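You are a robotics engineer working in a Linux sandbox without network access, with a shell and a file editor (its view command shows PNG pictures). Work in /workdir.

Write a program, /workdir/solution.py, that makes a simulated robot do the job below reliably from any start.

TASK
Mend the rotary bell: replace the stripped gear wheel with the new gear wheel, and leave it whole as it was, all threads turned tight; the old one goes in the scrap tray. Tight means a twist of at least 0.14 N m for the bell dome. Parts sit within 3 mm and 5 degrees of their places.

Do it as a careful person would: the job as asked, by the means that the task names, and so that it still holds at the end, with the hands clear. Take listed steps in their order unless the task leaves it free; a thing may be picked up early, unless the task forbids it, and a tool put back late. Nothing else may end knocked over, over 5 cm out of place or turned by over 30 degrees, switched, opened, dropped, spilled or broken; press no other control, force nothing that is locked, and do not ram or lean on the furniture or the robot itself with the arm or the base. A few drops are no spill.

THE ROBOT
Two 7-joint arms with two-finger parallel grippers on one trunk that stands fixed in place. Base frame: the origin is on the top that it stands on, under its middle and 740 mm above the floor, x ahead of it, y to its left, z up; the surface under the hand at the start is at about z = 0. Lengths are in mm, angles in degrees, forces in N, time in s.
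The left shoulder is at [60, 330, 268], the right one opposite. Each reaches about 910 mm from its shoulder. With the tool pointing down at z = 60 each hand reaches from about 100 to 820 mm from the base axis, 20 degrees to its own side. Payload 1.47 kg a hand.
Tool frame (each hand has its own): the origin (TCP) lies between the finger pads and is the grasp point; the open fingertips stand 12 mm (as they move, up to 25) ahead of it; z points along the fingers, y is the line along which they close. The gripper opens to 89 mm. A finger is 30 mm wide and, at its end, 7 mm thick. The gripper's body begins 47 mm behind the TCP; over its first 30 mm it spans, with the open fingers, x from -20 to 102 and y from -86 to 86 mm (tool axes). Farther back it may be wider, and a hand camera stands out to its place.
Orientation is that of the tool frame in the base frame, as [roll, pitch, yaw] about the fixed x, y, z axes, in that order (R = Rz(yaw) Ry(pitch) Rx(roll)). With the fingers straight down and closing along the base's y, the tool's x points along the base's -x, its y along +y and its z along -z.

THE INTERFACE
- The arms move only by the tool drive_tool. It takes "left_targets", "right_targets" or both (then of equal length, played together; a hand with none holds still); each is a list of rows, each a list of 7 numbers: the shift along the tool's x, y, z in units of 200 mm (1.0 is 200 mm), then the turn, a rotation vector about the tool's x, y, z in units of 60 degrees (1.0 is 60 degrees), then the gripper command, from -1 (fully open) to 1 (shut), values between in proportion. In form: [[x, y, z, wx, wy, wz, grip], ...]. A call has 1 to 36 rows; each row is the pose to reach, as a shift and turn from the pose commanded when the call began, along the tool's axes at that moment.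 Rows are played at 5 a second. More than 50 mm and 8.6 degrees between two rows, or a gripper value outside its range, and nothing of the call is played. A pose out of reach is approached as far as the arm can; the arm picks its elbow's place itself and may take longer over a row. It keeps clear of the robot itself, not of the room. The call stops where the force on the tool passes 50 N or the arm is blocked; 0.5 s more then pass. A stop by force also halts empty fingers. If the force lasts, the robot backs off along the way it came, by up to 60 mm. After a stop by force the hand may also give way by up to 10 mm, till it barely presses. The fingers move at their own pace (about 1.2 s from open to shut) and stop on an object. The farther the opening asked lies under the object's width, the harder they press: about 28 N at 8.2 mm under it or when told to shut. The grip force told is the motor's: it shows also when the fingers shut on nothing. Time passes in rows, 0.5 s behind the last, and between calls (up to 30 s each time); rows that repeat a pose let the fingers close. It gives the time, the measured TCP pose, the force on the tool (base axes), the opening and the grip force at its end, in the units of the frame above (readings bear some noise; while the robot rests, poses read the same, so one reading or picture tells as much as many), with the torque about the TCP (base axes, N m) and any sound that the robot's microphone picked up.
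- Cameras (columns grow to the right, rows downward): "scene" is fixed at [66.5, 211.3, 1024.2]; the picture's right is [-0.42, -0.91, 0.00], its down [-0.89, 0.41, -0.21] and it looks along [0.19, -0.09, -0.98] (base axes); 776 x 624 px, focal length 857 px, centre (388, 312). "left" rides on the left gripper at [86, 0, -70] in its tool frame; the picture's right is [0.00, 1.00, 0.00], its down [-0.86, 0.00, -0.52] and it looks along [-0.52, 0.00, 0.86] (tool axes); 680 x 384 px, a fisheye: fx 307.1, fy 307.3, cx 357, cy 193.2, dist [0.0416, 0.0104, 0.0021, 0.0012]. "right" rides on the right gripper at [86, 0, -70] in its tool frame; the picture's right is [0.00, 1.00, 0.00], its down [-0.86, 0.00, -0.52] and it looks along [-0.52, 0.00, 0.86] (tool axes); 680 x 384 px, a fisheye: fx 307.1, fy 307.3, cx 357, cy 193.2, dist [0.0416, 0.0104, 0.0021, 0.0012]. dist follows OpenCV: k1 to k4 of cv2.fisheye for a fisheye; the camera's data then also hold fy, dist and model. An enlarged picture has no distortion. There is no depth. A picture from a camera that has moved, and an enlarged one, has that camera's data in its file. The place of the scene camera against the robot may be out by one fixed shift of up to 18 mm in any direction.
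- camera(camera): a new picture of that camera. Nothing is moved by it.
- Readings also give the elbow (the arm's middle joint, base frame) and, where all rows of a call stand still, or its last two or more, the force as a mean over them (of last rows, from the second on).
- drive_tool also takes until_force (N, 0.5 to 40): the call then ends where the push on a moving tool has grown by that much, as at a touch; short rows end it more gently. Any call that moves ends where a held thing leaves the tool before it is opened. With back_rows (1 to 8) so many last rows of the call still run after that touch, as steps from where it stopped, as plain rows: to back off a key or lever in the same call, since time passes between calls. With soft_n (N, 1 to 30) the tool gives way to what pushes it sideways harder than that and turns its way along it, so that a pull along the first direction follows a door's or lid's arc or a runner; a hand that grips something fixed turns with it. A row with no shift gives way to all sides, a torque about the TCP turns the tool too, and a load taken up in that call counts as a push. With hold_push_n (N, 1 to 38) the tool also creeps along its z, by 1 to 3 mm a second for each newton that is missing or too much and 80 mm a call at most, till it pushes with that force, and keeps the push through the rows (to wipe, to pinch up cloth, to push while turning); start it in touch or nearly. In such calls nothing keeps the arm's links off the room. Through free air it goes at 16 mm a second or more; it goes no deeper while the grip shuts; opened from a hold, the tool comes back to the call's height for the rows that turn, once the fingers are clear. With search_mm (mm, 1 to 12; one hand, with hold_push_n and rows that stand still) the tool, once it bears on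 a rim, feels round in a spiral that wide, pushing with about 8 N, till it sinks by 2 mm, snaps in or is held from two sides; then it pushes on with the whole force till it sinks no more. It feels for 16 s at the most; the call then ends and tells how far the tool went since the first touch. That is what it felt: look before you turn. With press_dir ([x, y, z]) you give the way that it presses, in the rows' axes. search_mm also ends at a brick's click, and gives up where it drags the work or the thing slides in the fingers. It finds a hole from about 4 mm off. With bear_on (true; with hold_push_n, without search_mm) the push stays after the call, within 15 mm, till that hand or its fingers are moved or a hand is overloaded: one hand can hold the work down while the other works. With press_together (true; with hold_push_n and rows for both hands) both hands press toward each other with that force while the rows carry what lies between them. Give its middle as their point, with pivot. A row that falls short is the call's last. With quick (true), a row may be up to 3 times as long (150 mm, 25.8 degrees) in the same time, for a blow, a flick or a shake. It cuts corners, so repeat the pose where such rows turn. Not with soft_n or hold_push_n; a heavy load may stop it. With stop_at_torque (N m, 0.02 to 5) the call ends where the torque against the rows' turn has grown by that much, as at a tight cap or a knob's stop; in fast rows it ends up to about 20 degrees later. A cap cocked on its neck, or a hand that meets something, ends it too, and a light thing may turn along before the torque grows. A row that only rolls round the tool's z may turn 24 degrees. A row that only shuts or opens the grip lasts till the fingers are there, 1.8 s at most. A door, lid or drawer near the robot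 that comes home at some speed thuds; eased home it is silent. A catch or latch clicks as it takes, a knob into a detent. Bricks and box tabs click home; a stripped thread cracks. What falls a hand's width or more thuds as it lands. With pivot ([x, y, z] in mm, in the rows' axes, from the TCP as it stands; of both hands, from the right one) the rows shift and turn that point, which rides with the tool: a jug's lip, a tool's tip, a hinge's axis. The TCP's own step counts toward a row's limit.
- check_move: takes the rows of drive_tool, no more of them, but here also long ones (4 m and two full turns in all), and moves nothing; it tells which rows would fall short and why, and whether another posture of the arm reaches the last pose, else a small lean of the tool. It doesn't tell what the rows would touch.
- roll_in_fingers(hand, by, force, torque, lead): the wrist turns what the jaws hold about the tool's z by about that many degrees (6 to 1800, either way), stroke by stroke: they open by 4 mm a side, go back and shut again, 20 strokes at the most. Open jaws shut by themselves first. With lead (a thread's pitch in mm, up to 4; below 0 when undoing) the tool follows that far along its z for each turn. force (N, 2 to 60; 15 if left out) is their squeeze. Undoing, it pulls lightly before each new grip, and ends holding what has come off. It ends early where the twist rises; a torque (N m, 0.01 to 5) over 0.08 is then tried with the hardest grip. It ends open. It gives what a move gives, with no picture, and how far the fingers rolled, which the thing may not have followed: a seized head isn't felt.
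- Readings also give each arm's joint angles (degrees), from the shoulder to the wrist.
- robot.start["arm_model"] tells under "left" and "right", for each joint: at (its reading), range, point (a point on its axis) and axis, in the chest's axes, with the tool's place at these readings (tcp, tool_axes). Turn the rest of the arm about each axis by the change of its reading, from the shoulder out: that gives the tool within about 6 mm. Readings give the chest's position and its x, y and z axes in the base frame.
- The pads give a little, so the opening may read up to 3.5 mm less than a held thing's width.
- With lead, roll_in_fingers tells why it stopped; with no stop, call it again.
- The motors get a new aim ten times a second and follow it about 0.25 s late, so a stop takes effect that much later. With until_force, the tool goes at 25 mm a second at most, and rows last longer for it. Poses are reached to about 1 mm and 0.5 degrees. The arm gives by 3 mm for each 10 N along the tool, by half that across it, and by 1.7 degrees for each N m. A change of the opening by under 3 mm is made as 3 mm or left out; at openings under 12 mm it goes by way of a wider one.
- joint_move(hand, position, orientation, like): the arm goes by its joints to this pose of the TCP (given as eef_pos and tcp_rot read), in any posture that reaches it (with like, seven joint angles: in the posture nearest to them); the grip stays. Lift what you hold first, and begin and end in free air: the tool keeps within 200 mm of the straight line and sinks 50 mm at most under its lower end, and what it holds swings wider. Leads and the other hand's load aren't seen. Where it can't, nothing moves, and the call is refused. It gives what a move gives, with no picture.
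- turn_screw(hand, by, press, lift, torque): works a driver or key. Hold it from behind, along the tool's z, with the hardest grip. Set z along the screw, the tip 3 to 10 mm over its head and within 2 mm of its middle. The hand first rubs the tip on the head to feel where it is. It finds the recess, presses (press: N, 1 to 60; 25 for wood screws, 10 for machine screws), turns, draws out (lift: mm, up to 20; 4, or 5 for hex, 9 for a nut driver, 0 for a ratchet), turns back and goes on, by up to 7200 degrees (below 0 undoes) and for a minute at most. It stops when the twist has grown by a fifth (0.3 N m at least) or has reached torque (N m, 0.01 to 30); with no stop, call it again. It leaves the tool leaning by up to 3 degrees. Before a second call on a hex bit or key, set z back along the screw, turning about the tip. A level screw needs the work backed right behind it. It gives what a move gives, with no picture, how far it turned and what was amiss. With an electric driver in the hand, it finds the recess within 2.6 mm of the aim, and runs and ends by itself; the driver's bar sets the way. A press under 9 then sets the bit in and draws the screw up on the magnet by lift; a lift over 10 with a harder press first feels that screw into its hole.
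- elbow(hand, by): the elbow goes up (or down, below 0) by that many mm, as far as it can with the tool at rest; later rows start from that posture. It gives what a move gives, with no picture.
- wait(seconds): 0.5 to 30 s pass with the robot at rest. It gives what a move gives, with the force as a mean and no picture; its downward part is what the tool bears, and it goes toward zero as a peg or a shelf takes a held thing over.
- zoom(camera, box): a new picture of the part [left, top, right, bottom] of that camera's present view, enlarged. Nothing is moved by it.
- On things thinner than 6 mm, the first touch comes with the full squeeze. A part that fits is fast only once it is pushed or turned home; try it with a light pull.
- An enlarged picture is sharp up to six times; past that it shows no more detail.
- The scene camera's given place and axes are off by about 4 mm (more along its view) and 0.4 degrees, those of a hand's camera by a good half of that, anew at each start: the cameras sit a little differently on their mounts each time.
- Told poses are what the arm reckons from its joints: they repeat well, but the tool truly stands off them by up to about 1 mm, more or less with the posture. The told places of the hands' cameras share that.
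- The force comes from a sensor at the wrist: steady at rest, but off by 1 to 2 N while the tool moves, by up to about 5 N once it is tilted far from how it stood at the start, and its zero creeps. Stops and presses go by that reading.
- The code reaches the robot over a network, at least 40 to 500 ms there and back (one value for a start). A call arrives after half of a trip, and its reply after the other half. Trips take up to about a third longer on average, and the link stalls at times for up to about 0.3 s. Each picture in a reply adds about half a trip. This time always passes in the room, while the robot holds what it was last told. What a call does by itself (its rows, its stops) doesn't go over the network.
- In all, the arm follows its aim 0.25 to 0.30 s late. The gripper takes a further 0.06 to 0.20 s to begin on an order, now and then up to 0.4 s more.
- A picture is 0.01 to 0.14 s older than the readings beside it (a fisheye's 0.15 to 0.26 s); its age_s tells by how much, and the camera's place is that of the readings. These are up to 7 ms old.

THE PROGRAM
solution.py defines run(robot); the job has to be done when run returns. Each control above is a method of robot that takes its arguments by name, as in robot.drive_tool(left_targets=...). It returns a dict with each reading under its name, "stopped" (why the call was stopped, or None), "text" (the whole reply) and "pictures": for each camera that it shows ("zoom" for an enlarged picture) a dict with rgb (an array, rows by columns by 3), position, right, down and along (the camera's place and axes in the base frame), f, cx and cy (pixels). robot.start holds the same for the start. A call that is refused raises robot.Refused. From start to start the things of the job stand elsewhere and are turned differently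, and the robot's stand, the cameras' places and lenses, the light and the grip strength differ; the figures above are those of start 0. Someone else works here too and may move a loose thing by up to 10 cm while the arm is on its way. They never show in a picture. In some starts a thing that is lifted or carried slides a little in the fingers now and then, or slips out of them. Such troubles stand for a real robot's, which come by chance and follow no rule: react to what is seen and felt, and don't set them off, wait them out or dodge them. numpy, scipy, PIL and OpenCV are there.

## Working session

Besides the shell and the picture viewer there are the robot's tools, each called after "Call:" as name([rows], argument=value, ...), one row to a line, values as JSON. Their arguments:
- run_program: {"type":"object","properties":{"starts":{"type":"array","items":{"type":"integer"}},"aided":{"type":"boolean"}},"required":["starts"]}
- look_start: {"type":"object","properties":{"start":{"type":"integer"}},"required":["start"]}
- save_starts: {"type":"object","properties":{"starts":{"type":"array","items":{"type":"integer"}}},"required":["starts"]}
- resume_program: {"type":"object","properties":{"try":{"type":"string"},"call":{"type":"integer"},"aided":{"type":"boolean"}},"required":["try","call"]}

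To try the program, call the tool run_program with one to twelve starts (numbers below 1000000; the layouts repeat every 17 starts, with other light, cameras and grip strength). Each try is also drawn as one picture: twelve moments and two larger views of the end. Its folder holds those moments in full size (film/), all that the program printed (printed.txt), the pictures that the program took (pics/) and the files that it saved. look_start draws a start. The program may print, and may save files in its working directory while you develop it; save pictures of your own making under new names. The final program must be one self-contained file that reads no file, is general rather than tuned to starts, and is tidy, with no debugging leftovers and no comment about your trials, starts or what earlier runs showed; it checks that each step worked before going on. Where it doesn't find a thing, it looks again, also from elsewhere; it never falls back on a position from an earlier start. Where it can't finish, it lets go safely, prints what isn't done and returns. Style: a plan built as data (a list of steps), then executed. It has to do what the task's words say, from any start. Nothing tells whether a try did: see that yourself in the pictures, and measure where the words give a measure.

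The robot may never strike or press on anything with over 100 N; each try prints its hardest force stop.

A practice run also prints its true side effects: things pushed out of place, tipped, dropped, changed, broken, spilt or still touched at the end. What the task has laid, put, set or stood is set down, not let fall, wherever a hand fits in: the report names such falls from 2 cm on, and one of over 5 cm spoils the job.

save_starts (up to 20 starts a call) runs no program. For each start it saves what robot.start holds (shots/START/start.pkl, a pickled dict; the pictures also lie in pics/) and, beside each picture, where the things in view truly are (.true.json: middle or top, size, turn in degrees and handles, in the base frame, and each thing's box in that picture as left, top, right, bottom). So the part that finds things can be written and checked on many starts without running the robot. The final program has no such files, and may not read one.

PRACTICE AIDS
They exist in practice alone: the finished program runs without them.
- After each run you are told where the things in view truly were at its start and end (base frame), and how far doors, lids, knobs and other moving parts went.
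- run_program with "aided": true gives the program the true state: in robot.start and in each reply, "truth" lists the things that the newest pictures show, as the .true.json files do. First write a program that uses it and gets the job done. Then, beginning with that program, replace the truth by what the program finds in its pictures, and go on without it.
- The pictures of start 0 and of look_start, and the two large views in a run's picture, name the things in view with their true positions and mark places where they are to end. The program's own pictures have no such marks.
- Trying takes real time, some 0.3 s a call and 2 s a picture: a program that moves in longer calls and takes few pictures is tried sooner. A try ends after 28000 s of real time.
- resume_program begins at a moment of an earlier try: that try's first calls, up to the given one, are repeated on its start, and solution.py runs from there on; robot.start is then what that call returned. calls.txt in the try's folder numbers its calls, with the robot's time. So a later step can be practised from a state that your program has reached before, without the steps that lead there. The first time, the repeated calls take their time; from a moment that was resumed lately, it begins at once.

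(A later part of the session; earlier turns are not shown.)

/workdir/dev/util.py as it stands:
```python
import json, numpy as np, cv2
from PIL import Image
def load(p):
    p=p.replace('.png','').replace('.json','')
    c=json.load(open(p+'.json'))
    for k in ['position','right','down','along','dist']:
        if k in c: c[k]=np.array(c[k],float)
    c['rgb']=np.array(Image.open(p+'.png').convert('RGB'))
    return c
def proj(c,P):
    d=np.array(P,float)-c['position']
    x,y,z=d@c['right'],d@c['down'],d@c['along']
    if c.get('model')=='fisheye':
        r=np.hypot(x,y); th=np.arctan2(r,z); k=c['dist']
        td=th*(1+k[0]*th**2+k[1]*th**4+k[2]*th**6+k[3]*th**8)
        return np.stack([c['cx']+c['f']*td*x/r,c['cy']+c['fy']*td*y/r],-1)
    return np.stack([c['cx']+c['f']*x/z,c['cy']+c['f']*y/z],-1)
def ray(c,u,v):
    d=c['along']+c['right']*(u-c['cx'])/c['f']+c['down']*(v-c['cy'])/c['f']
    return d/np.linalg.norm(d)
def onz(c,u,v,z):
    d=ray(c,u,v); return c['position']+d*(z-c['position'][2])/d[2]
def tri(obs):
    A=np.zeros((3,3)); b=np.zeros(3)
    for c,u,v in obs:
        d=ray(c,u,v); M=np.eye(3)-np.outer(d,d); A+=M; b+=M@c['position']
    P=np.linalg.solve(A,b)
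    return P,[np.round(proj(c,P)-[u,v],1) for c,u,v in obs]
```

```bash
cd /workdir; cat dev/ba.py; cat dev/geo.py; cat dev/mont.py; cat solution.py
```

```text
import sys,re; sys.path.insert(0,'dev')
from util import *
from scipy.optimize import least_squares
from scipy.spatial.transform import Rotation as Rot
from scipy.ndimage import map_coordinates, gaussian_filter
def ring(c,r,n=48,a0=0,a1=360):
    a=np.radians(np.linspace(a0,a1,n,endpoint=(a1-a0)<360))
    return np.array(c)+r*np.stack([np.cos(a),np.sin(a),0*a],1)
def normals(uv,closed):
    t=(np.roll(uv,-1,0)-np.roll(uv,1,0)) if closed else np.gradient(uv,axis=0)
    t/=np.linalg.norm(t,axis=1,keepdims=True)+1e-9
    return np.stack([t[:,1],-t[:,0]],1)
def find(img,uv,n,reach):
    s=np.arange(-reach,reach+.01,0.5)
    q=uv[:,None]+s[None,:,None]*n[:,None]
    prof=np.stack([map_coordinates(img[...,k],[q[...,1],q[...,0]],order=1,mode='nearest') for k in range(3)],-1)
    g=np.linalg.norm(np.gradient(prof,axis=1),axis=2)*2
    i=np.clip((g*np.exp(-0.5*(s/reach)**2)).argmax(1),1,len(s)-2); r=np.arange(len(i))
    a,b,c=g[r,i-1],g[r,i],g[r,i+1]
    d=s[i]+0.5*np.clip(0.5*(a-c)/np.minimum(a-2*b+c,-1e-6),-1,1)
    ok=(uv>3).all(1)&(uv<677).all(1)
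    return uv+d[:,None]*n, np.clip(b/8,0,1)*ok
def corr(c,x):
    A=np.stack([c['right'],c['down'],c['along']],1)
    U,_,V=np.linalg.svd(A); A=U@V
    B=A@Rot.from_rotvec(x[3:6],degrees=True).as_matrix()
    d=dict(c); d['position']=c['position']+A@x[:3]; d['right'],d['down'],d['along']=B.T
    return d
def fit(views,model,x0,prior,reaches=(10,6,3,3),out=None):
    names=list(x0); x=np.array([x0[n] for n in names],float); xs=x.copy()
    sig=np.array([prior.get(n,50) for n in names],float)
    imgs=[gaussian_filter(v['rgb'].astype(np.float32),(1,1,0)) for v in views]
    def pr(x):
        p=dict(zip(names,x)); return model(p)
    for reach in reaches:
        obs=[]
        for k,uv,closed in pr(x):
            n=normals(uv,closed); q,w=find(imgs[k],uv,n,reach); obs.append((q,n,w))
        def res(x):
            r=np.concatenate([w*((uv-q)*n).sum(1) for (k,uv,_),(q,n,w) in zip(pr(x),obs)])
            r=np.sign(r)*np.sqrt(np.log1p((r/(reach/4))**2))*(reach/4)
            return np.concatenate([r,3*(x-xs)/sig])
        s=least_squares(res,x); x=s.x
    print('rms',np.sqrt(np.mean(s.fun**2)))
    if out:
        ims=[cv2.resize(v['rgb'],None,fx=1,fy=1) for v in views]
        for (k,uv,_),(q,n,w) in zip(pr(x),obs):
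            for a,ww in zip(uv,w): cv2.circle(ims[k],(int(a[0]*16),int(a[1]*16)),16,(0,255,0),-1,cv2.LINE_AA,4)
        nc=4; ims+= [np.zeros_like(ims[0])]*(-len(ims)%nc)
        Image.fromarray(np.vstack([np.hstack(ims[i:i+nc]) for i in range(0,len(ims),nc)])).save(out)
    return dict(zip(names,x))
if __name__=='__main__':
    V=[load(f'runs/006_start1/pics/{n:03d}_zoom') for n in (82,90,98,105)]+[load(f'runs/008_start1/pics/{n:03d}_zoom') for n in (147,149,176,197)]
    def model(p):
        o=[]
        for k,v in enumerate(V):
            c=corr(v,np.array([p['c%d'%i] for i in range(6)]))
            B=np.array([p['bx']+p['ox%d'%k],p['by']+p['oy%d'%k],0])
            for s in (-1,1): o.append((k,proj(c,ring(B+[s*p['wx'],s*p['wy'],p['wz']],p['wr'])),True))
            o.append((k,proj(c,ring(B+[0,0,p['tz']],p['tr'],24)),True))
            if k!=2: o.append((k,proj(c,ring(B+[p['px'],p['py'],p['pz']],p['pr'],24)),True))
        return o
    x0=dict(c0=0,c1=-0.9,c2=-0.6,c3=0,c4=0,c5=0,bx=318,by=169.3,wx=0,wy=17,wz=72.4,wr=5.25,tz=85,tr=1.5,px=-10,py=9,pz=58,pr=2)
    prior=dict(wz=0.01,wx=0.001)
    for k in range(len(V)):
        x0['ox%d'%k]=x0['oy%d'%k]=0; prior['ox%d'%k]=prior['oy%d'%k]=0.02
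    r=fit(V,model,x0,prior,out='/tmp/a.png'); print({k:round(float(v),2) for k,v in r.items()})
import sys,json,glob,pickle; sys.path.insert(0,'dev')
from ba import *
cal=np.array([-.25,-1.51,-.91,-.19,.16,.27])
def arc(C,r,eye,a0,a1,n=24):
    ph=np.degrees(np.arctan2(eye[1]-C[1],eye[0]-C[0])); return ring(C,r,n,ph+a0,ph+a1)
def show(r): print({k:round(float(v),2) for k,v in r.items()})
what=sys.argv[1]
if what=='mount':
    for n in range(17):
        s=pickle.load(open(f'shots/{n}/start.pkl','rb')); c=s['pictures']['left']
        R=Rot.from_euler('xyz',s['left_tcp_rot'],degrees=True).as_matrix()
        print(n,np.round(R.T@(np.array(c['position'])-s['left_eef_pos']),2),np.round(R.T@c['along'],4),np.round(R.T@c['right'],4),c['f'],c['cx'],c['cy'],s['left_eef_pos'],s['right_eef_pos'],s['left_joint angles'][6],s['left_tcp_rot'],s['right_joint angles'][6])
    print(c.keys())
if what=='dome':
    V=[corr(load(f'runs/012_start1/pics/{n}_zoom'),cal) for n in (339,341,343)]+[corr(load('runs/013_start1/pics/353_zoom'),cal)]
    def model(p):
        o=[]
        for k,v in enumerate(V):
            C=np.array([p['x'],p['y'],p['z']]); eye=v['position']
            o.append((k,proj(v,arc(C,p['r'],eye,-65,65,60)),False))
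            S=np.array([p['r'],p['r'],p['c']]); M=C+[0,0,p['top']-p['c']]; e=(eye-M)/S; d=np.linalg.norm(e); e/=d
            a=np.cross(e,[0,0,1]); a/=np.linalg.norm(a); b=np.cross(a,e); t=np.radians(np.linspace(-15,195,90))
            P=M+S*(e/d+np.sqrt(1-1/d**2)*(np.cos(t)[:,None]*a+np.sin(t)[:,None]*b))
            o.append((k,proj(v,P),False))
        return o
    show(fit(V,model,dict(x=256.7,y=327,z=0,r=29,c=20,top=28),dict(top=0.3,z=1),reaches=(12,8,5,3,3),out='/tmp/a.png'))
if what=='collar':
    V=[corr(load(f'runs/006_start1/pics/{n:03d}_zoom'),cal) for n in (82,90,98,105)]+[corr(load(f'runs/008_start1/pics/{n:03d}_zoom'),cal) for n in (147,149,176)]
    def model(p):
        o=[]
        for k,v in enumerate(V):
            eye=v['position']; C=lambda z,dy=0:np.array([p['x']+p['ox%d'%k],p['y']+dy+p['oy%d'%k],z])
            o.append((k,proj(v,arc(C(p['z1']),p['r1'],eye,100,260)),False))
            o.append((k,proj(v,arc(C(p['z2']),p['r2'],eye,-75,75)),False))
            o.append((k,proj(v,arc(C(p['z2']),p['r3'],eye,-110,110)),False))
            o.append((k,proj(v,arc(C(p['z4']),p['r1'],eye,-70,70)),False))
            for s in (-1,1):
                o.append((k,proj(v,ring(C(72.4,s*p['wy']),p['wr'],32)),True))
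                o.append((k,proj(v,ring(C(72.4,s*p['wy']),p['wi'],16)),True))
        return o
    x0=dict(x=318.17,y=169.3,z1=78.6,r1=6,z2=79,r2=5.6,r3=3.5,z4=71.4,wy=17.05,wr=5.28,wi=2.2); pr={}
    for k in range(len(V)): x0['ox%d'%k]=x0['oy%d'%k]=0; pr['ox%d'%k]=pr['oy%d'%k]=0.1
    show(fit(V,model,x0,pr,reaches=(6,4,3,3),out='/tmp/a.png'))
def line(a,b,n): return np.linspace(a,b,n)
if what=='gear':
    v=corr(load('runs/011_start1/pics/266_zoom'),cal)
    g=np.arange(-12,12,0.03); X,Y=np.meshgrid(g+318.1,g+155.3)
    uv=proj(v,np.stack([X,Y,66+0*X],-1)).astype(np.float32)
    a=cv2.remap(v['rgb'],uv[...,0],uv[...,1],cv2.INTER_CUBIC)
    for r in (2.3,8.5,10): cv2.circle(a,(400,400),int(r/0.03),(0,255,0),1)
    v=corr(load('runs/008_start1/pics/197_zoom'),cal)
    g=np.arange(-24,24,0.06); X,Y=np.meshgrid(g+318.1,g+169.3)
    uv=proj(v,np.stack([X,Y,71+0*X],-1)).astype(np.float32)
    b=cv2.remap(v['rgb'],uv[...,0],uv[...,1],cv2.INTER_CUBIC)
    for r in (2.9,8): cv2.circle(b,(400,400),int(r/0.06),(0,255,0),1)
    for x in (-5,5): cv2.line(b,(int(400+x/.06),0),(int(400+x/.06),800),(0,255,0),1)
    Image.fromarray(np.hstack([a,b])).save('/tmp/m.png')
    V=[corr(load(f'runs/011_start1/pics/{n}_zoom'),cal) for n in (263,266)]
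    def model(p):
        o=[]
        for k,v in enumerate(V):
            C=np.array([p['x%d'%k],p['y%d'%k],66])
            o.append((k,proj(v,ring(C,p['rh'],24)),True))
            for t in range(24):
                a=np.radians(15*t+p['ph']); e=np.array([np.cos(a),np.sin(a),0]); f=np.array([-e[1],e[0],0])
                if e[1]<0.2 or (k==0 and (abs(e[0])>0.85)) or abs(e[0])<0.3: continue
                o.append((k,proj(v,line(C+e*p['rt']-0.15*f,C+e*p['rt']+0.15*f,2)),False))
                for s in (-1,1): o.append((k,proj(v,line(C+e*9+s*p['w9']*f,C+e*9.6+s*p['w96']*f,2)),False))
                a+=np.radians(7.5); e=np.array([np.cos(a),np.sin(a),0]); f=np.array([-e[1],e[0],0])
                o.append((k,proj(v,line(C+e*p['rr']-0.15*f,C+e*p['rr']+0.15*f,2)),False))
        return o
    for ph in (0,7.5): show(fit(V,model,dict(x0=318.1,y0=155.1,x1=318.1,y1=155.3,rh=2.3,ph=ph,rt=10,rr=8.5,w9=0.65,w96=0.45),{},reaches=(6,4,3,3),out='/tmp/a.png'))
if what=='board':
    V=[corr(load(f'runs/006_start1/pics/{n}_zoom'),cal) for n in (113,118,124,129)]+[corr(load('runs/008_start1/pics/215_zoom'),cal)]
    def model(p):
        o=[]
        for k,v in enumerate(V):
            eye=v['position']; C=np.array([p['x'],0,0])
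            for s in (-1,1): o.append((k,proj(v,line(C+[s*p['w'],280,10],C+[s*p['w'],400,10],40)),False))
            o.append((k,proj(v,line(C+[-25,p['e'],10],C+[25,p['e'],10],20)),False))
            for j in range(3):
                P=C+[0,p['y%d'%j],0]; z=p['z%d'%j]
                o.append((k,proj(v,ring(P+[0,0,z],p['rt'],16)),True))
                o.append((k,proj(v,arc(P+[0,0,10],p['r'],eye,-70,70,8)),False))
                o.append((k,proj(v,arc(P+[0,0,z-p['c']],p['r'],eye,-70,70,8)),False))
                for s in (-1,1): o.append((k,proj(v,line(P+[s*p['r'],0,10.5],P+[s*p['r'],0,z-1],5)),False))
        return o
    show(fit(V,model,dict(x=388.1,w=29.8,e=408.5,y0=287.7,y1=330,y2=383.9,z0=13.2,z1=14,z2=19.4,rt=1.4,r=2,c=0.6),{},reaches=(6,4,3,3),out='/tmp/b.png'))
import sys
from PIL import Image, ImageDraw
# usage: mont.py out ncol height files...
out=sys.argv[1]; nc=int(sys.argv[2]); H=int(sys.argv[3]); fs=sys.argv[4:]
ims=[Image.open(f).convert('RGB') for f in fs]
ims=[i.resize((int(i.width*H/i.height),H),Image.LANCZOS) for i in ims]
W=max(i.width for i in ims); nr=(len(ims)+nc-1)//nc
m=Image.new('RGB',(W*nc,H*nr)); d=ImageDraw.Draw(m)
for k,i in enumerate(ims):
    m.paste(i,(W*(k%nc),H*(k//nc))); d.text((W*(k%nc)+3,H*(k//nc)+3),'/'.join(fs[k].replace('/pics','').split('/')[-2:]),fill=(255,255,0))
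m.save(out)
import numpy as np, cv2, math, pickle
from scipy.spatial.transform import Rotation as Rot
def Rof(rpy): return Rot.from_euler('xyz', rpy, degrees=True).as_matrix()
def down(yaw=0.0, tilt=0.0):
    return Rot.from_euler('z', yaw, degrees=True).as_matrix() @ np.diag([-1.,1.,-1.]) @ Rot.from_euler('y', tilt, degrees=True).as_matrix()
def gcmd(mm): return float(np.clip(1-2*mm/89.0,-1,1))
def short(r,h):
    return f"t={r['t']} pos={r[h+'_eef_pos']} rot={r[h+'_tcp_rot']} F={r[h+'_wrist_force']} T={r[h+'_ft_torque']} op={r[h+'_opening']} gf={r[h+'_grasp_force']} j={r[h+'_joint angles']}"
class Arm:
    def __init__(s, robot, h):
        s.robot=robot; s.h=h; s.r=robot.start; s.g=gcmd(s.r[h+'_opening'])
        if s.r[h+'_grasp_force']>3: s.g=gcmd(s.r[h+'_opening']-9)
    @property
    def p(s): return np.array(s.r[s.h+'_eef_pos'],float)
    @property
    def R(s): return Rof(s.r[s.h+'_tcp_rot'])
    def rows(s,p,R,step=40,astep=8,hold=0):
        d=s.R.T@(np.array(p,float)-s.p); w=Rot.from_matrix(s.R.T@R).as_rotvec(degrees=True)
        n=max(1,int(math.ceil(max(np.linalg.norm(d)/step,np.linalg.norm(w)/(astep if np.linalg.norm(d)<1e-6 and np.linalg.norm(w[:2])<1e-6 else min(astep,8))))))
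        rows=[[*(d*k/n/200),*(w*k/n/60),s.g] for k in range(1,n+1)]
        return [[float(x) for x in r] for r in rows+[rows[-1]]*hold]
    def go(s,p=None,R=None,step=40,astep=8,hold=0,verbose=True,**kw):
        p=s.p if p is None else np.array(p,float); R=s.R if R is None else R
        rows=s.rows(p,R,step,astep,hold)
        s.r=s.robot.drive_tool(**{s.h+'_targets':rows},**kw)
        if verbose: print('go',np.round(p,1),short(s.r,s.h)); extra(s.r)
        return s.r
    def exact(s,p,R,n=4):
        for k in range(n):
            s.go(p,R,verbose=False)
            e=s.p-p; a=Rot.from_matrix(s.R@R.T).as_rotvec(degrees=True)
            if np.abs(e).max()<0.16 and np.abs(a).max()<0.16: break
        print('exact',k+1,np.round(p,1),short(s.r,s.h))
    def grip(s,mm):
        s.g=gcmd(mm)
        s.r=s.robot.drive_tool(**{s.h+'_targets':[[0,0,0,0,0,0,s.g]]})
        print('grip',mm,short(s.r,s.h)); extra(s.r)
        return s.r
    def wait(s,t=0.5):
        s.r=s.robot.wait(seconds=t); print('wait',short(s.r,s.h)); extra(s.r); return s.r
def extra(r):
    for l in r['text'].split('\n'):
        if not (l.startswith('left_') or l.startswith('right_') or l.startswith('chest') or l.startswith('t:') or 'joints allow' in l): print('      |',l)
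def proj(c,P):
    d=np.array(P,float)-c['position']
    x,y,z=d@c['right'],d@c['down'],d@c['along']
    if c.get('model')=='fisheye':
        r=np.hypot(x,y); th=np.arctan2(r,z); k=c['dist']
        td=th*(1+k[0]*th**2+k[1]*th**4+k[2]*th**6+k[3]*th**8)
        return np.stack([c['cx']+c['f']*td*x/r,c['cy']+c['fy']*td*y/r],-1)
    return np.stack([c['cx']+c['f']*x/z,c['cy']+c['f']*y/z],-1)
def truth(r,name):
    t=r['truth']
    if isinstance(t,dict): t=t.get('things',t)
    for x in t:
        if x['name']==name: return x
def cam_of(arm):
    R=Rof(arm.r[arm.h+'_tcp_rot']); p=np.array(arm.r[arm.h+'_eef_pos'])
    a=math.radians(31.2)
    return dict(position=p+R@[86,0,-70],right=R@[0,1,0],down=R@[-math.cos(a),0,-math.sin(a)],along=R@[-math.sin(a),0,math.cos(a)],f=307.1,fy=307.3,cx=357,cy=193.2,dist=[0.0416,0.0104,0.0021,0.0012],model='fisheye')
def zoom_at(arm,P,half=57):
    u=proj(cam_of(arm),P)
    box=[int(max(0,u[0]-half)),int(max(0,u[1]-half)),int(min(680,u[0]+half)),int(min(384,u[1]+half))]
    r=arm.robot.zoom(camera=arm.h,box=box)
    z=r['pictures']['zoom']; print('zoom',box,z['rgb'].shape,z['f'],z['cx'],z['cy'],z['along'])
    return r
class Arm2(Arm):
    """tracks the commanded pose"""
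    def __init__(s,robot,h):
        Arm.__init__(s,robot,h); s.sync()
    def sync(s): s.cp=s.p; s.cR=s.R
    def go(s,p=None,R=None,step=40,astep=8,hold=0,verbose=True,**kw):
        p=s.cp if p is None else np.array(p,float); R=s.cR if R is None else R
        d=s.cR.T@(p-s.cp); w=Rot.from_matrix(s.cR.T@R).as_rotvec(degrees=True)
        n=max(1,int(math.ceil(max(np.linalg.norm(d)/step,np.linalg.norm(w)/(astep if np.linalg.norm(d)<1e-6 and np.linalg.norm(w[:2])<1e-6 else min(astep,8))))))
        rows=[[*(d*k/n/200),*(w*k/n/60),s.g] for k in range(1,n+1)]
        rows=[[float(x) for x in r] for r in rows+[rows[-1]]*hold]
        s.r=s.robot.drive_tool(**{s.h+'_targets':rows},**kw)
        if verbose: print('go',np.round(p,1),short(s.r,s.h)); extra(s.r)
        if 'out of reach' in s.r['text'] or 'hold_push_n' in kw: s.sync()
        elif s.r['stopped']:
            v=p-s.cp; f=np.clip((s.p-s.cp)@v/max(v@v,1e-9),0,1)
            s.cp=s.cp+f*v; s.cR=s.cR@Rot.from_rotvec(w*f,degrees=True).as_matrix()
        else: s.cp=p; s.cR=R
        return s.r
def tip(op): return float(np.interp(op,[0,12,20,30,40,58,70,89],[24.6,25.3,25.6,25.1,24.4,21.7,18.8,12.3]))
def tool_pt(arm,v): return arm.p+arm.R@np.array(v,float)
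def show(robot,names=('retaining collar','bell striker','stripped gear wheel','new gear wheel','bell dome')):
    r=robot.camera(camera='scene')
    print('   TRUTH',[(t['name'],t['centre'],t['yaw'],t['tilt']) for t in r['truth'] if t['name'] in names])
import json,sys
def run(robot):
    sys.stdout=open('log.txt','w',buffering=1)
    L=Arm2(robot,'left'); Rr=Arm2(robot,'right')
    print(short(L.r,'left')); print(short(L.r,'right'))
    Rr.go([Rr.p[0],Rr.p[1],340]); Rr.go([260,-500,340])
    psi=360 if L.r['left_joint angles'][6]>0 else 0
    L.r=Rr.r
    T={}
    def pic():
        r=robot.camera(camera='left')
        for t in r['truth']: T[t['name']]=t
    L.go([330,330,320],hold=1,verbose=False)
    if psi==360: L.go(None,down(225),astep=20,verbose=False)
    L.go(None,down(90),astep=20,verbose=False)
    for p in ([290,330,320],[290,130,320],[290,-70,320]):
        L.go(p,hold=1); pic()
    r=robot.camera(camera='scene')
    for t in r['truth']: T[t['name']]=t
    json.dump(T,open('truth.json','w'))
    B=np.array(T['bell dome']['centre']); 
    L.go([B[0],B[1],200],verbose=False)
    for y in (90,180,270):
        L.go([B[0],B[1],150],down(y),astep=20,hold=1); zoom_at(L,B,90)
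    L.go(None,down(180),astep=20,verbose=False); L.go(None,down(90),astep=20,verbose=False)
    for n in ('bell parts board','scrap tray','new gear wheel'):
        P=np.array(T[n]['centre']); L.go([P[0],P[1],150],hold=1); pic(); zoom_at(L,P,57 if 'gear' in n else 130)
        if n=='bell parts board': continue
        out=[]
        for y in range(0,360,30):
            R=down(y); w=np.array([0,0,-(y-90)/60]); d=L.cR.T@(np.array([P[0],P[1],28])-L.cp)/200
            c=robot.check_move(left_targets=[[0,0,0,*map(float,w),L.g],[*map(float,d),*map(float,w),L.g]])
            out.append(y) if 'every row' in c['text'] else None
        print(n,P,out)
```

```bash
cd /workdir; ls runs/019_start17/pics | head -50; python3 dev/mont.py /tmp/m.png 3 384 runs/019_start17/pics/*.png; cat runs/019_start17/truth.json | python3 -m json.tool | head -120
```

```text
000_left.json
000_left.png
000_right.json
000_right.png
000_scene.json
000_scene.png
007_left.json
007_left.png
009_left.json
009_left.png
012_left.json
012_left.png
013_scene.json
013_scene.png
016_zoom.json
016_zoom.png
019_zoom.json
019_zoom.png
021_zoom.json
021_zoom.png
026_left.json
026_left.png
027_zoom.json
027_zoom.png
030_left.json
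030_left.png
031_zoom.json
031_zoom.png
045_left.json
045_left.png
046_zoom.json
046_zoom.png
{
    "new gear wheel": {
        "name": "new gear wheel",
        "centre": [
            189.0,
            12.0,
            6.0
        ],
        "size": [
            20.0,
            20.0,
            11.0
        ],
        "yaw": -35.0,
        "tilt": 0,
        "foot_top_z": [
            0.0,
            11.0
        ]
    },
    "bell dome": {
        "name": "bell dome",
        "centre": [
            318.0,
            120.0,
            74.0
        ],
        "size": [
            58.0,
            58.0,
            28.0
        ],
        "yaw": -90.0,
        "tilt": 0,
        "foot_top_z": [
            60.0,
            88.0
        ]
    },
    "bell scrap": {
        "name": "bell scrap",
        "top": [
            278.0,
            -78.0,
            4.0
        ],
        "size": [
            104.0,
            74.0
        ],
        "yaw": 83.0
    },
    "thumb lever": {
        "name": "thumb lever",
        "centre": [
            296.0,
            136.0,
            56.0
        ],
        "moves": "turns",
        "axis": [
            0.0,
            0.0,
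            -1.0
        ],
        "pivot": [
            308.0,
            129.0,
            56.0
        ],
        "now": -0.0,
        "shut_open": [
            0.0,
            24.0
        ]
    },
    "bell parts board": {
        "name": "bell parts board",
        "centre": [
            388.0,
            290.0,
            10.0
        ],
        "size": [
            140.0,
            60.0,
            20.0
        ],
        "yaw": -90.0,
        "tilt": 0,
        "foot_top_z": [
            0.0,
            20.0
        ]
    },
    "white plug": {
        "name": "white plug",
        "centre": [
            387.0,
            -407.0,
            6.0
        ],
        "size": [
            12.0,
            12.0,
            46.0
        ],
        "yaw": 90.0,
        "tilt": 90,
        "foot_top_z": [
            -1.0,
            13.0
        ]
    },
    "black lead": {
        "name": "black lead",
        "centre": [
            288.0,
            -330.0,
            3.0
```

View /tmp/m.png

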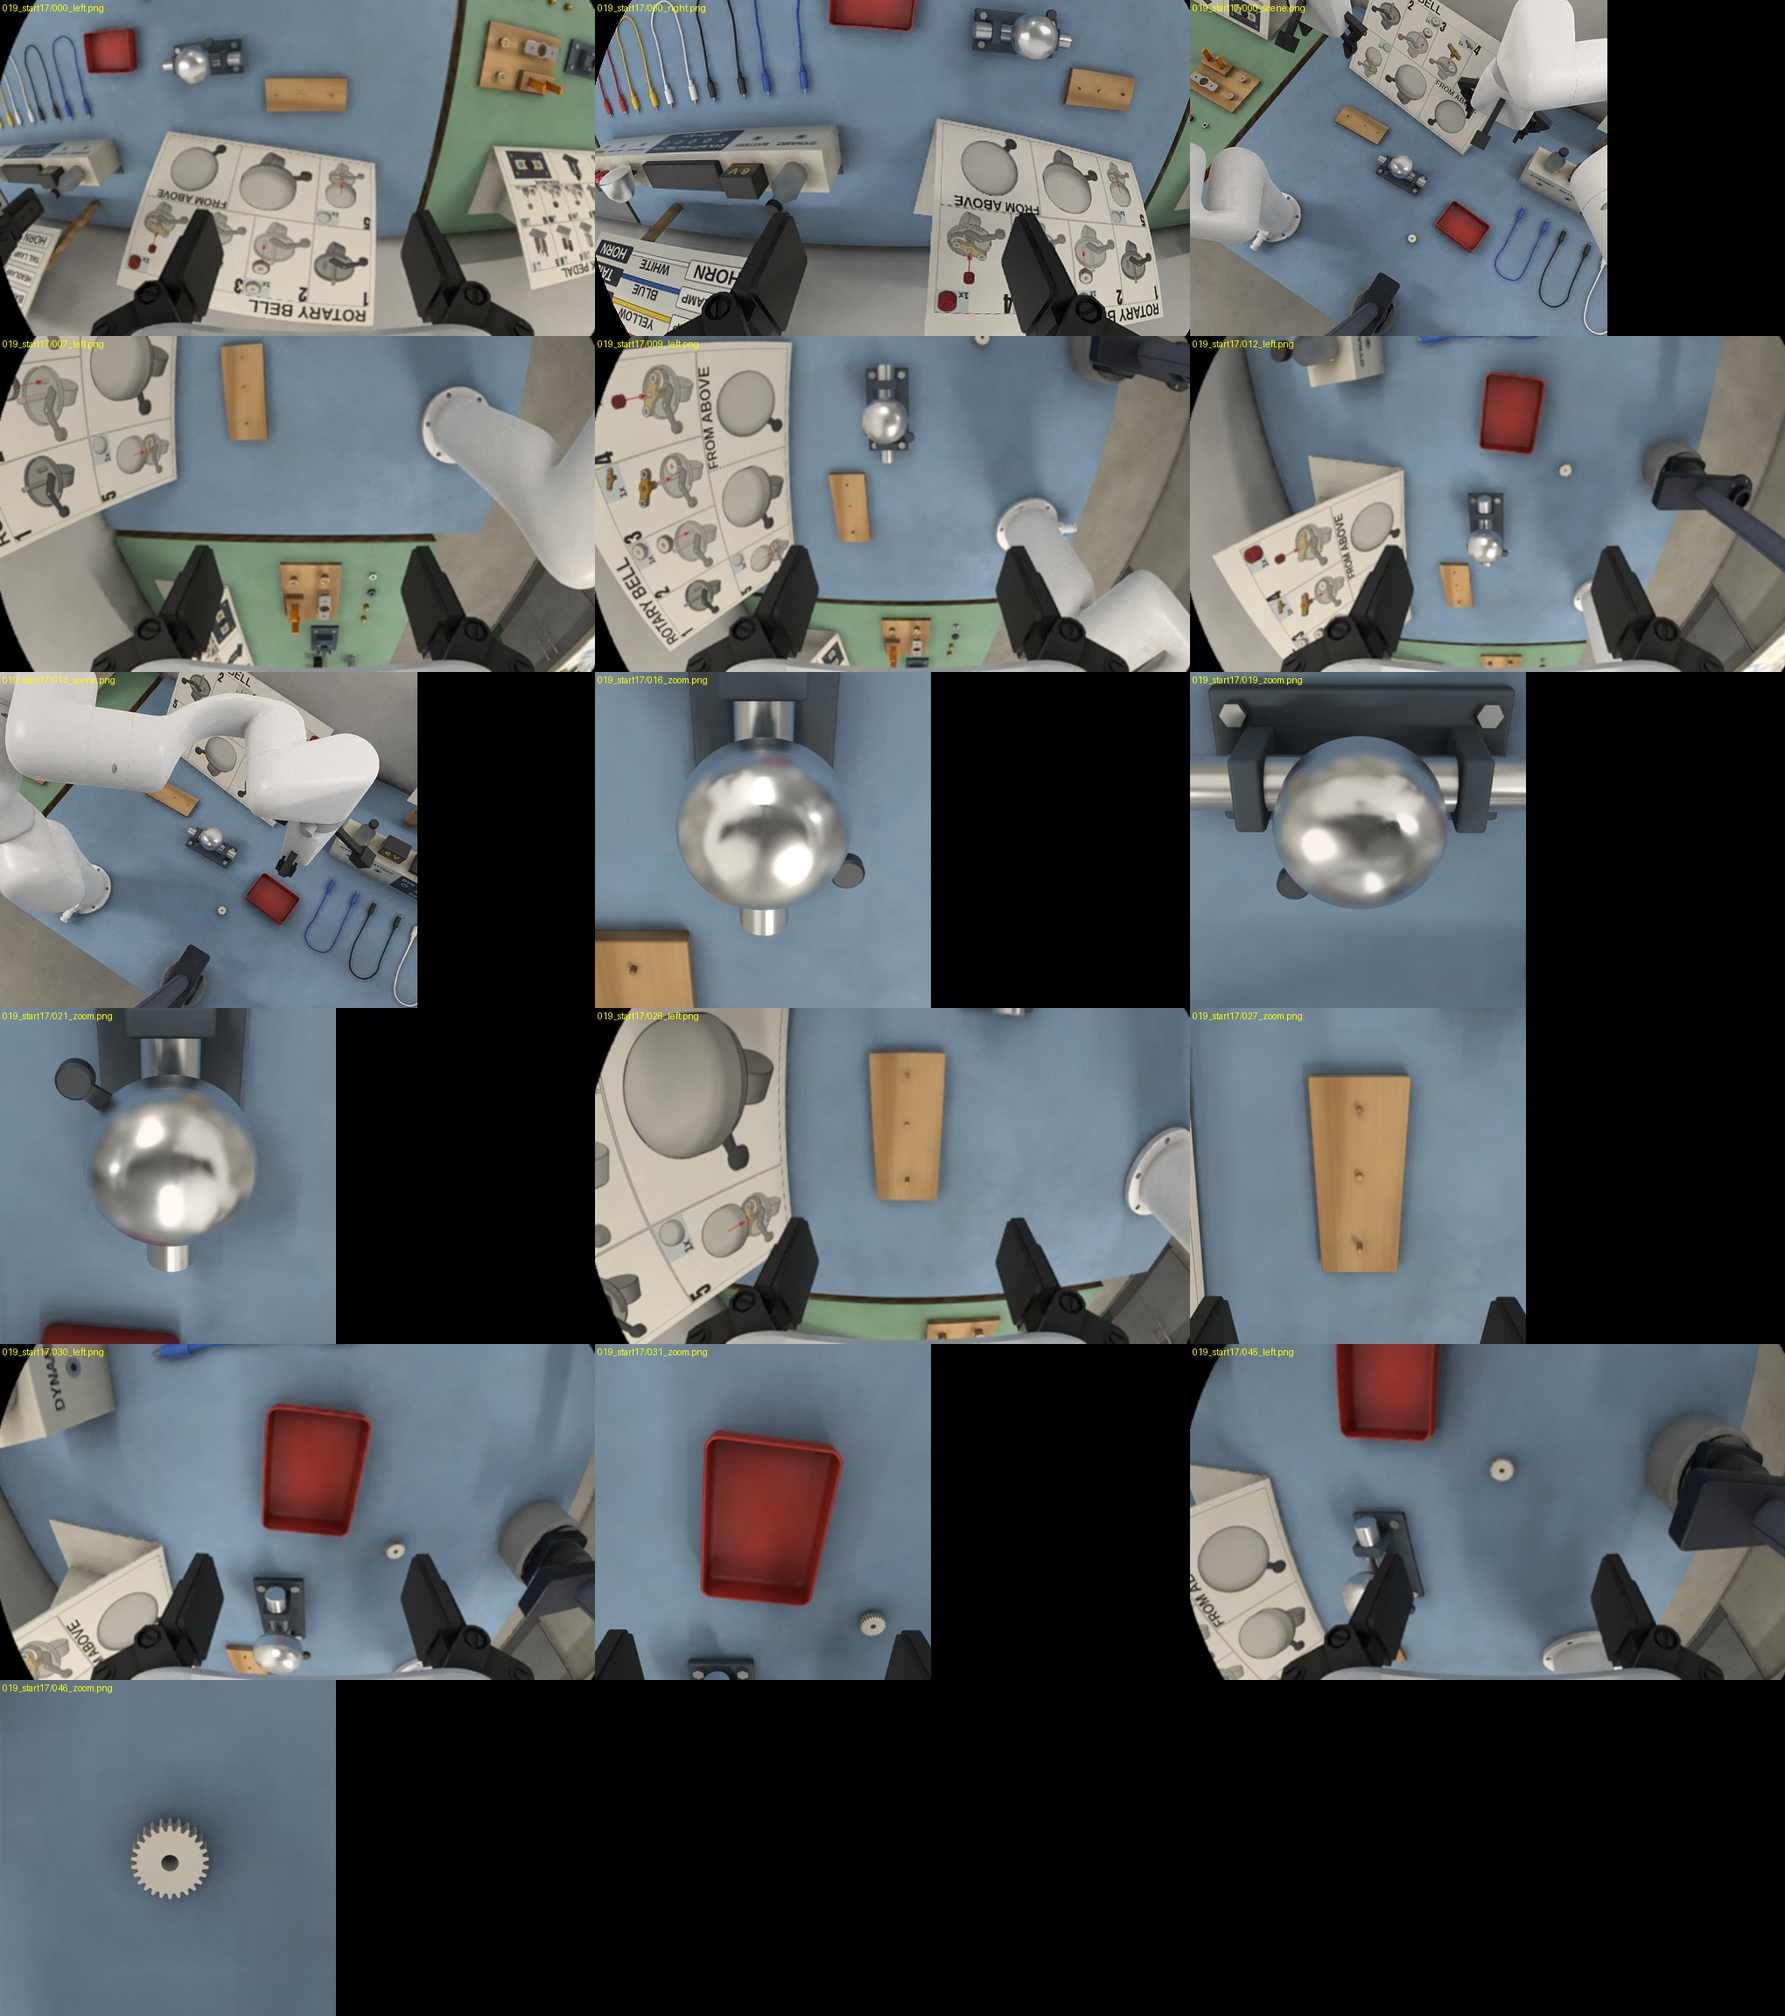

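```bash
cd /workdir; for r in 006 008 010 011 012 013; do echo $r: $(ls runs/${r}_start1/pics | grep png); done; python3 dev/mont.py /tmp/m.png 4 440 runs/008_start1/pics/*zoom.png
```

```text
006: 081_zoom.png 082_zoom.png 089_zoom.png 090_zoom.png 097_zoom.png 098_zoom.png 104_zoom.png 105_zoom.png 113_zoom.png 118_zoom.png 124_zoom.png 129_zoom.png 134_zoom.png 142_zoom.png
008: 147_zoom.png 149_zoom.png 152_left.png 153_zoom.png 155_left.png 156_zoom.png 158_left.png 159_zoom.png 162_left.png 163_zoom.png 165_left.png 166_zoom.png 168_left.png 169_zoom.png 171_left.png 172_zoom.png 176_zoom.png 179_zoom.png 182_zoom.png 183_scene.png 186_zoom.png 189_zoom.png 192_zoom.png 193_scene.png 197_zoom.png 199_zoom.png 202_zoom.png 204_zoom.png 205_scene.png 206_zoom.png 209_zoom.png 212_zoom.png 215_zoom.png 216_scene.png 220_zoom.png 222_zoom.png 225_zoom.png 227_zoom.png 228_scene.png 229_zoom.png
010: 208_zoom.png 216_zoom.png 219_zoom.png 220_scene.png 229_zoom.png 235_zoom.png 236_scene.png 239_zoom.png 241_zoom.png 243_zoom.png 246_zoom.png 248_zoom.png 249_scene.png 251_zoom.png 253_zoom.png 254_zoom.png
011: 256_zoom.png 263_zoom.png 266_zoom.png 267_scene.png 270_zoom.png 273_zoom.png 276_zoom.png 283_zoom.png 284_scene.png 287_zoom.png 290_zoom.png 293_zoom.png 296_zoom.png 303_zoom.png 304_scene.png 306_zoom.png 307_scene.png 309_zoom.png 310_scene.png 312_zoom.png 313_scene.png 315_zoom.png 316_scene.png
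012: 318_zoom.png 321_scene.png 323_scene.png 325_scene.png 327_scene.png 329_scene.png 330_zoom.png 333_scene.png 336_zoom.png 339_zoom.png 341_zoom.png 343_zoom.png 345_zoom.png 347_zoom.png 348_scene.png 350_zoom.png 351_scene.png
013: 319_zoom.png 324_zoom.png 325_scene.png 327_scene.png 329_scene.png 331_scene.png 333_scene.png 335_scene.png 337_scene.png 339_scene.png 341_scene.png 343_scene.png 344_zoom.png 348_zoom.png 349_scene.png 353_zoom.png 357_zoom.png 358_scene.png 360_zoom.png 361_scene.png
```

View /tmp/m.png

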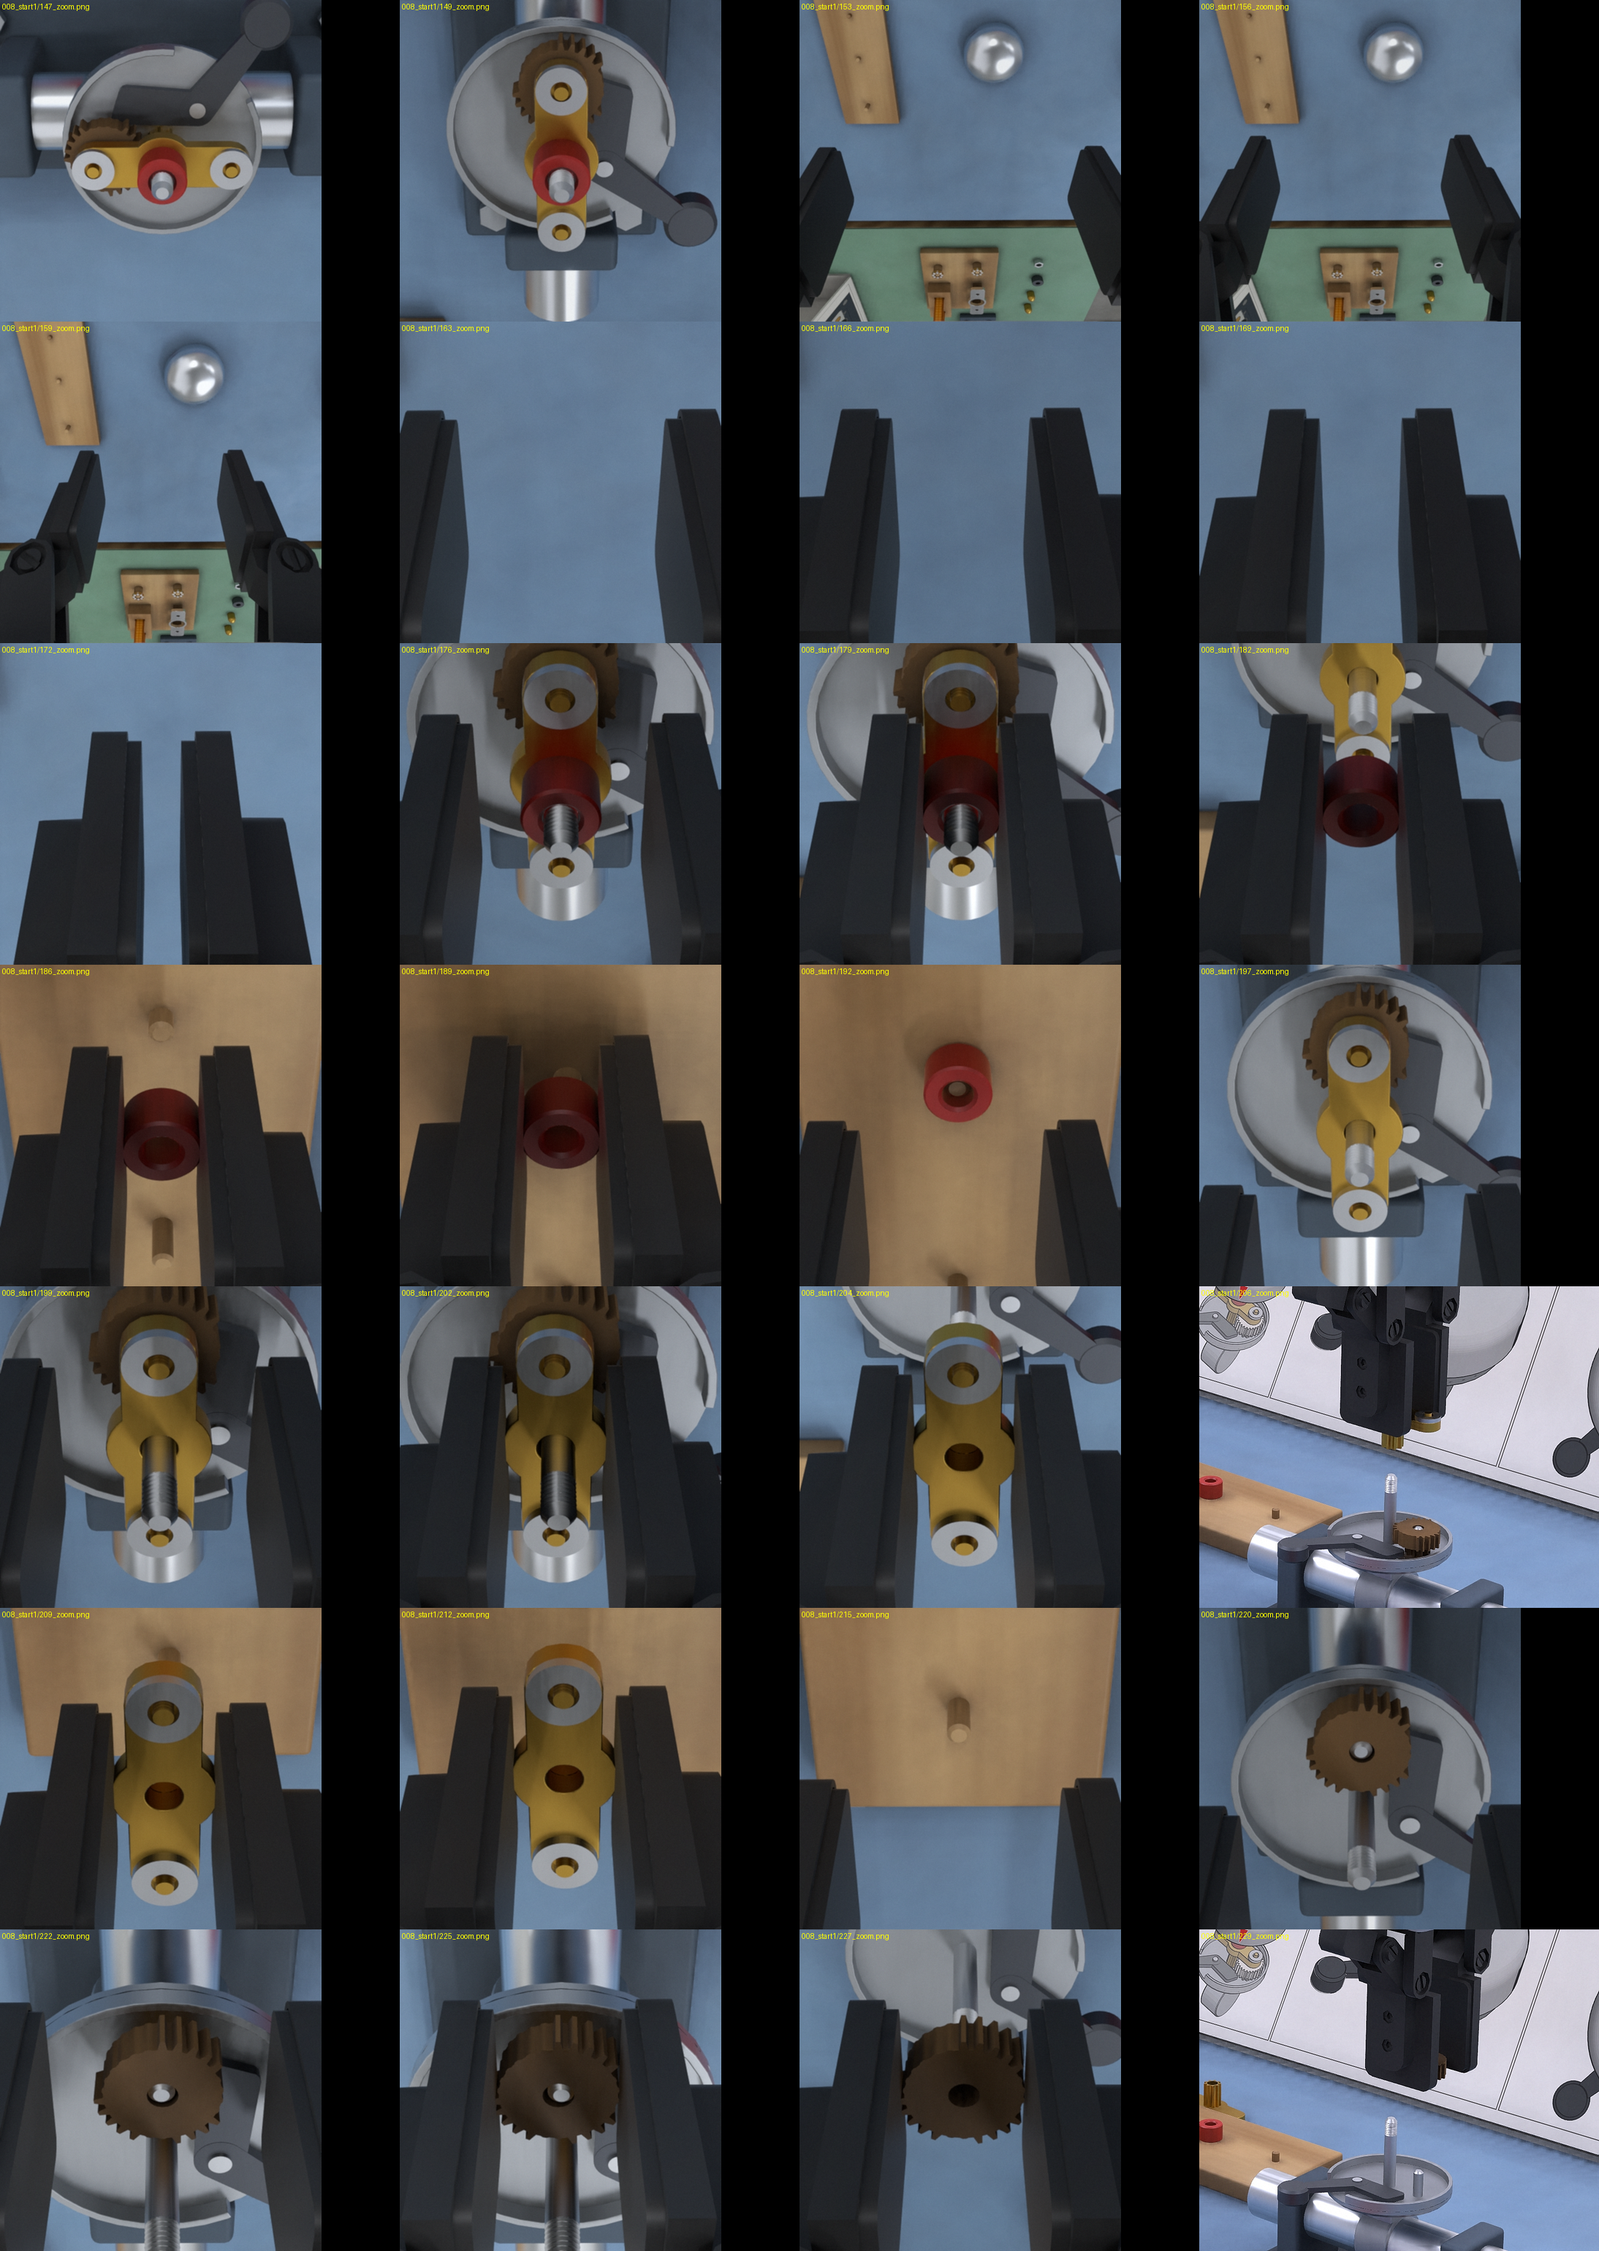

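```bash
cd /workdir; python3 dev/mont.py /tmp/m.png 6 330 runs/010_start1/pics/*zoom.png runs/011_start1/pics/*zoom.png runs/012_start1/pics/*zoom.png runs/013_start1/pics/*zoom.png; cat dev/e10.py | tail -70
```

```text
def run(robot):
    L=Arm2(robot,'left')
    B=np.array([318.1,169.3,0.]); Y=down(90)
    L.go(L.cp+[-0.7,0.3,0],step=1); 
    for k in range(5):
        L.go(L.cp-[0,0,1.2],step=0.6); show(robot,('retaining collar',))
        if 'click' in L.r['text']: break
    zoom_at(L,tool_pt(L,[0,0,22]),57)
    L.go(L.cp+[0,0,9],step=3); L.sync()
    L.go(L.cp+[0,0,3],step=0.6,until_force=2.5);show(robot,('retaining collar',))
    L.grip(30); L.go(B+[0,0,135],Y); zoom_at(L,B+[0,0,72],57); L.grip(89)
    D=np.array([257,328,0.])
    L.go(D+[0,0,135]); zoom_at(L,D+[0,0,14],80)
    L.go(D+[0,0,80]); zoom_at(L,D+[0,0,14],80)
    L.go(D+[0,0,23.5],step=10,until_force=5); zoom_at(L,D+[0,0,14],100)
    L.grip(48); zoom_at(L,D+[0,0,14],100)
    L.go(D+[0,0,135],step=15); zoom_at(L,tool_pt(L,[0,0,10]),100); show(robot)
    L.go(B+[0,0,135]); zoom_at(L,tool_pt(L,[0,0,10]),100); show(robot)
```

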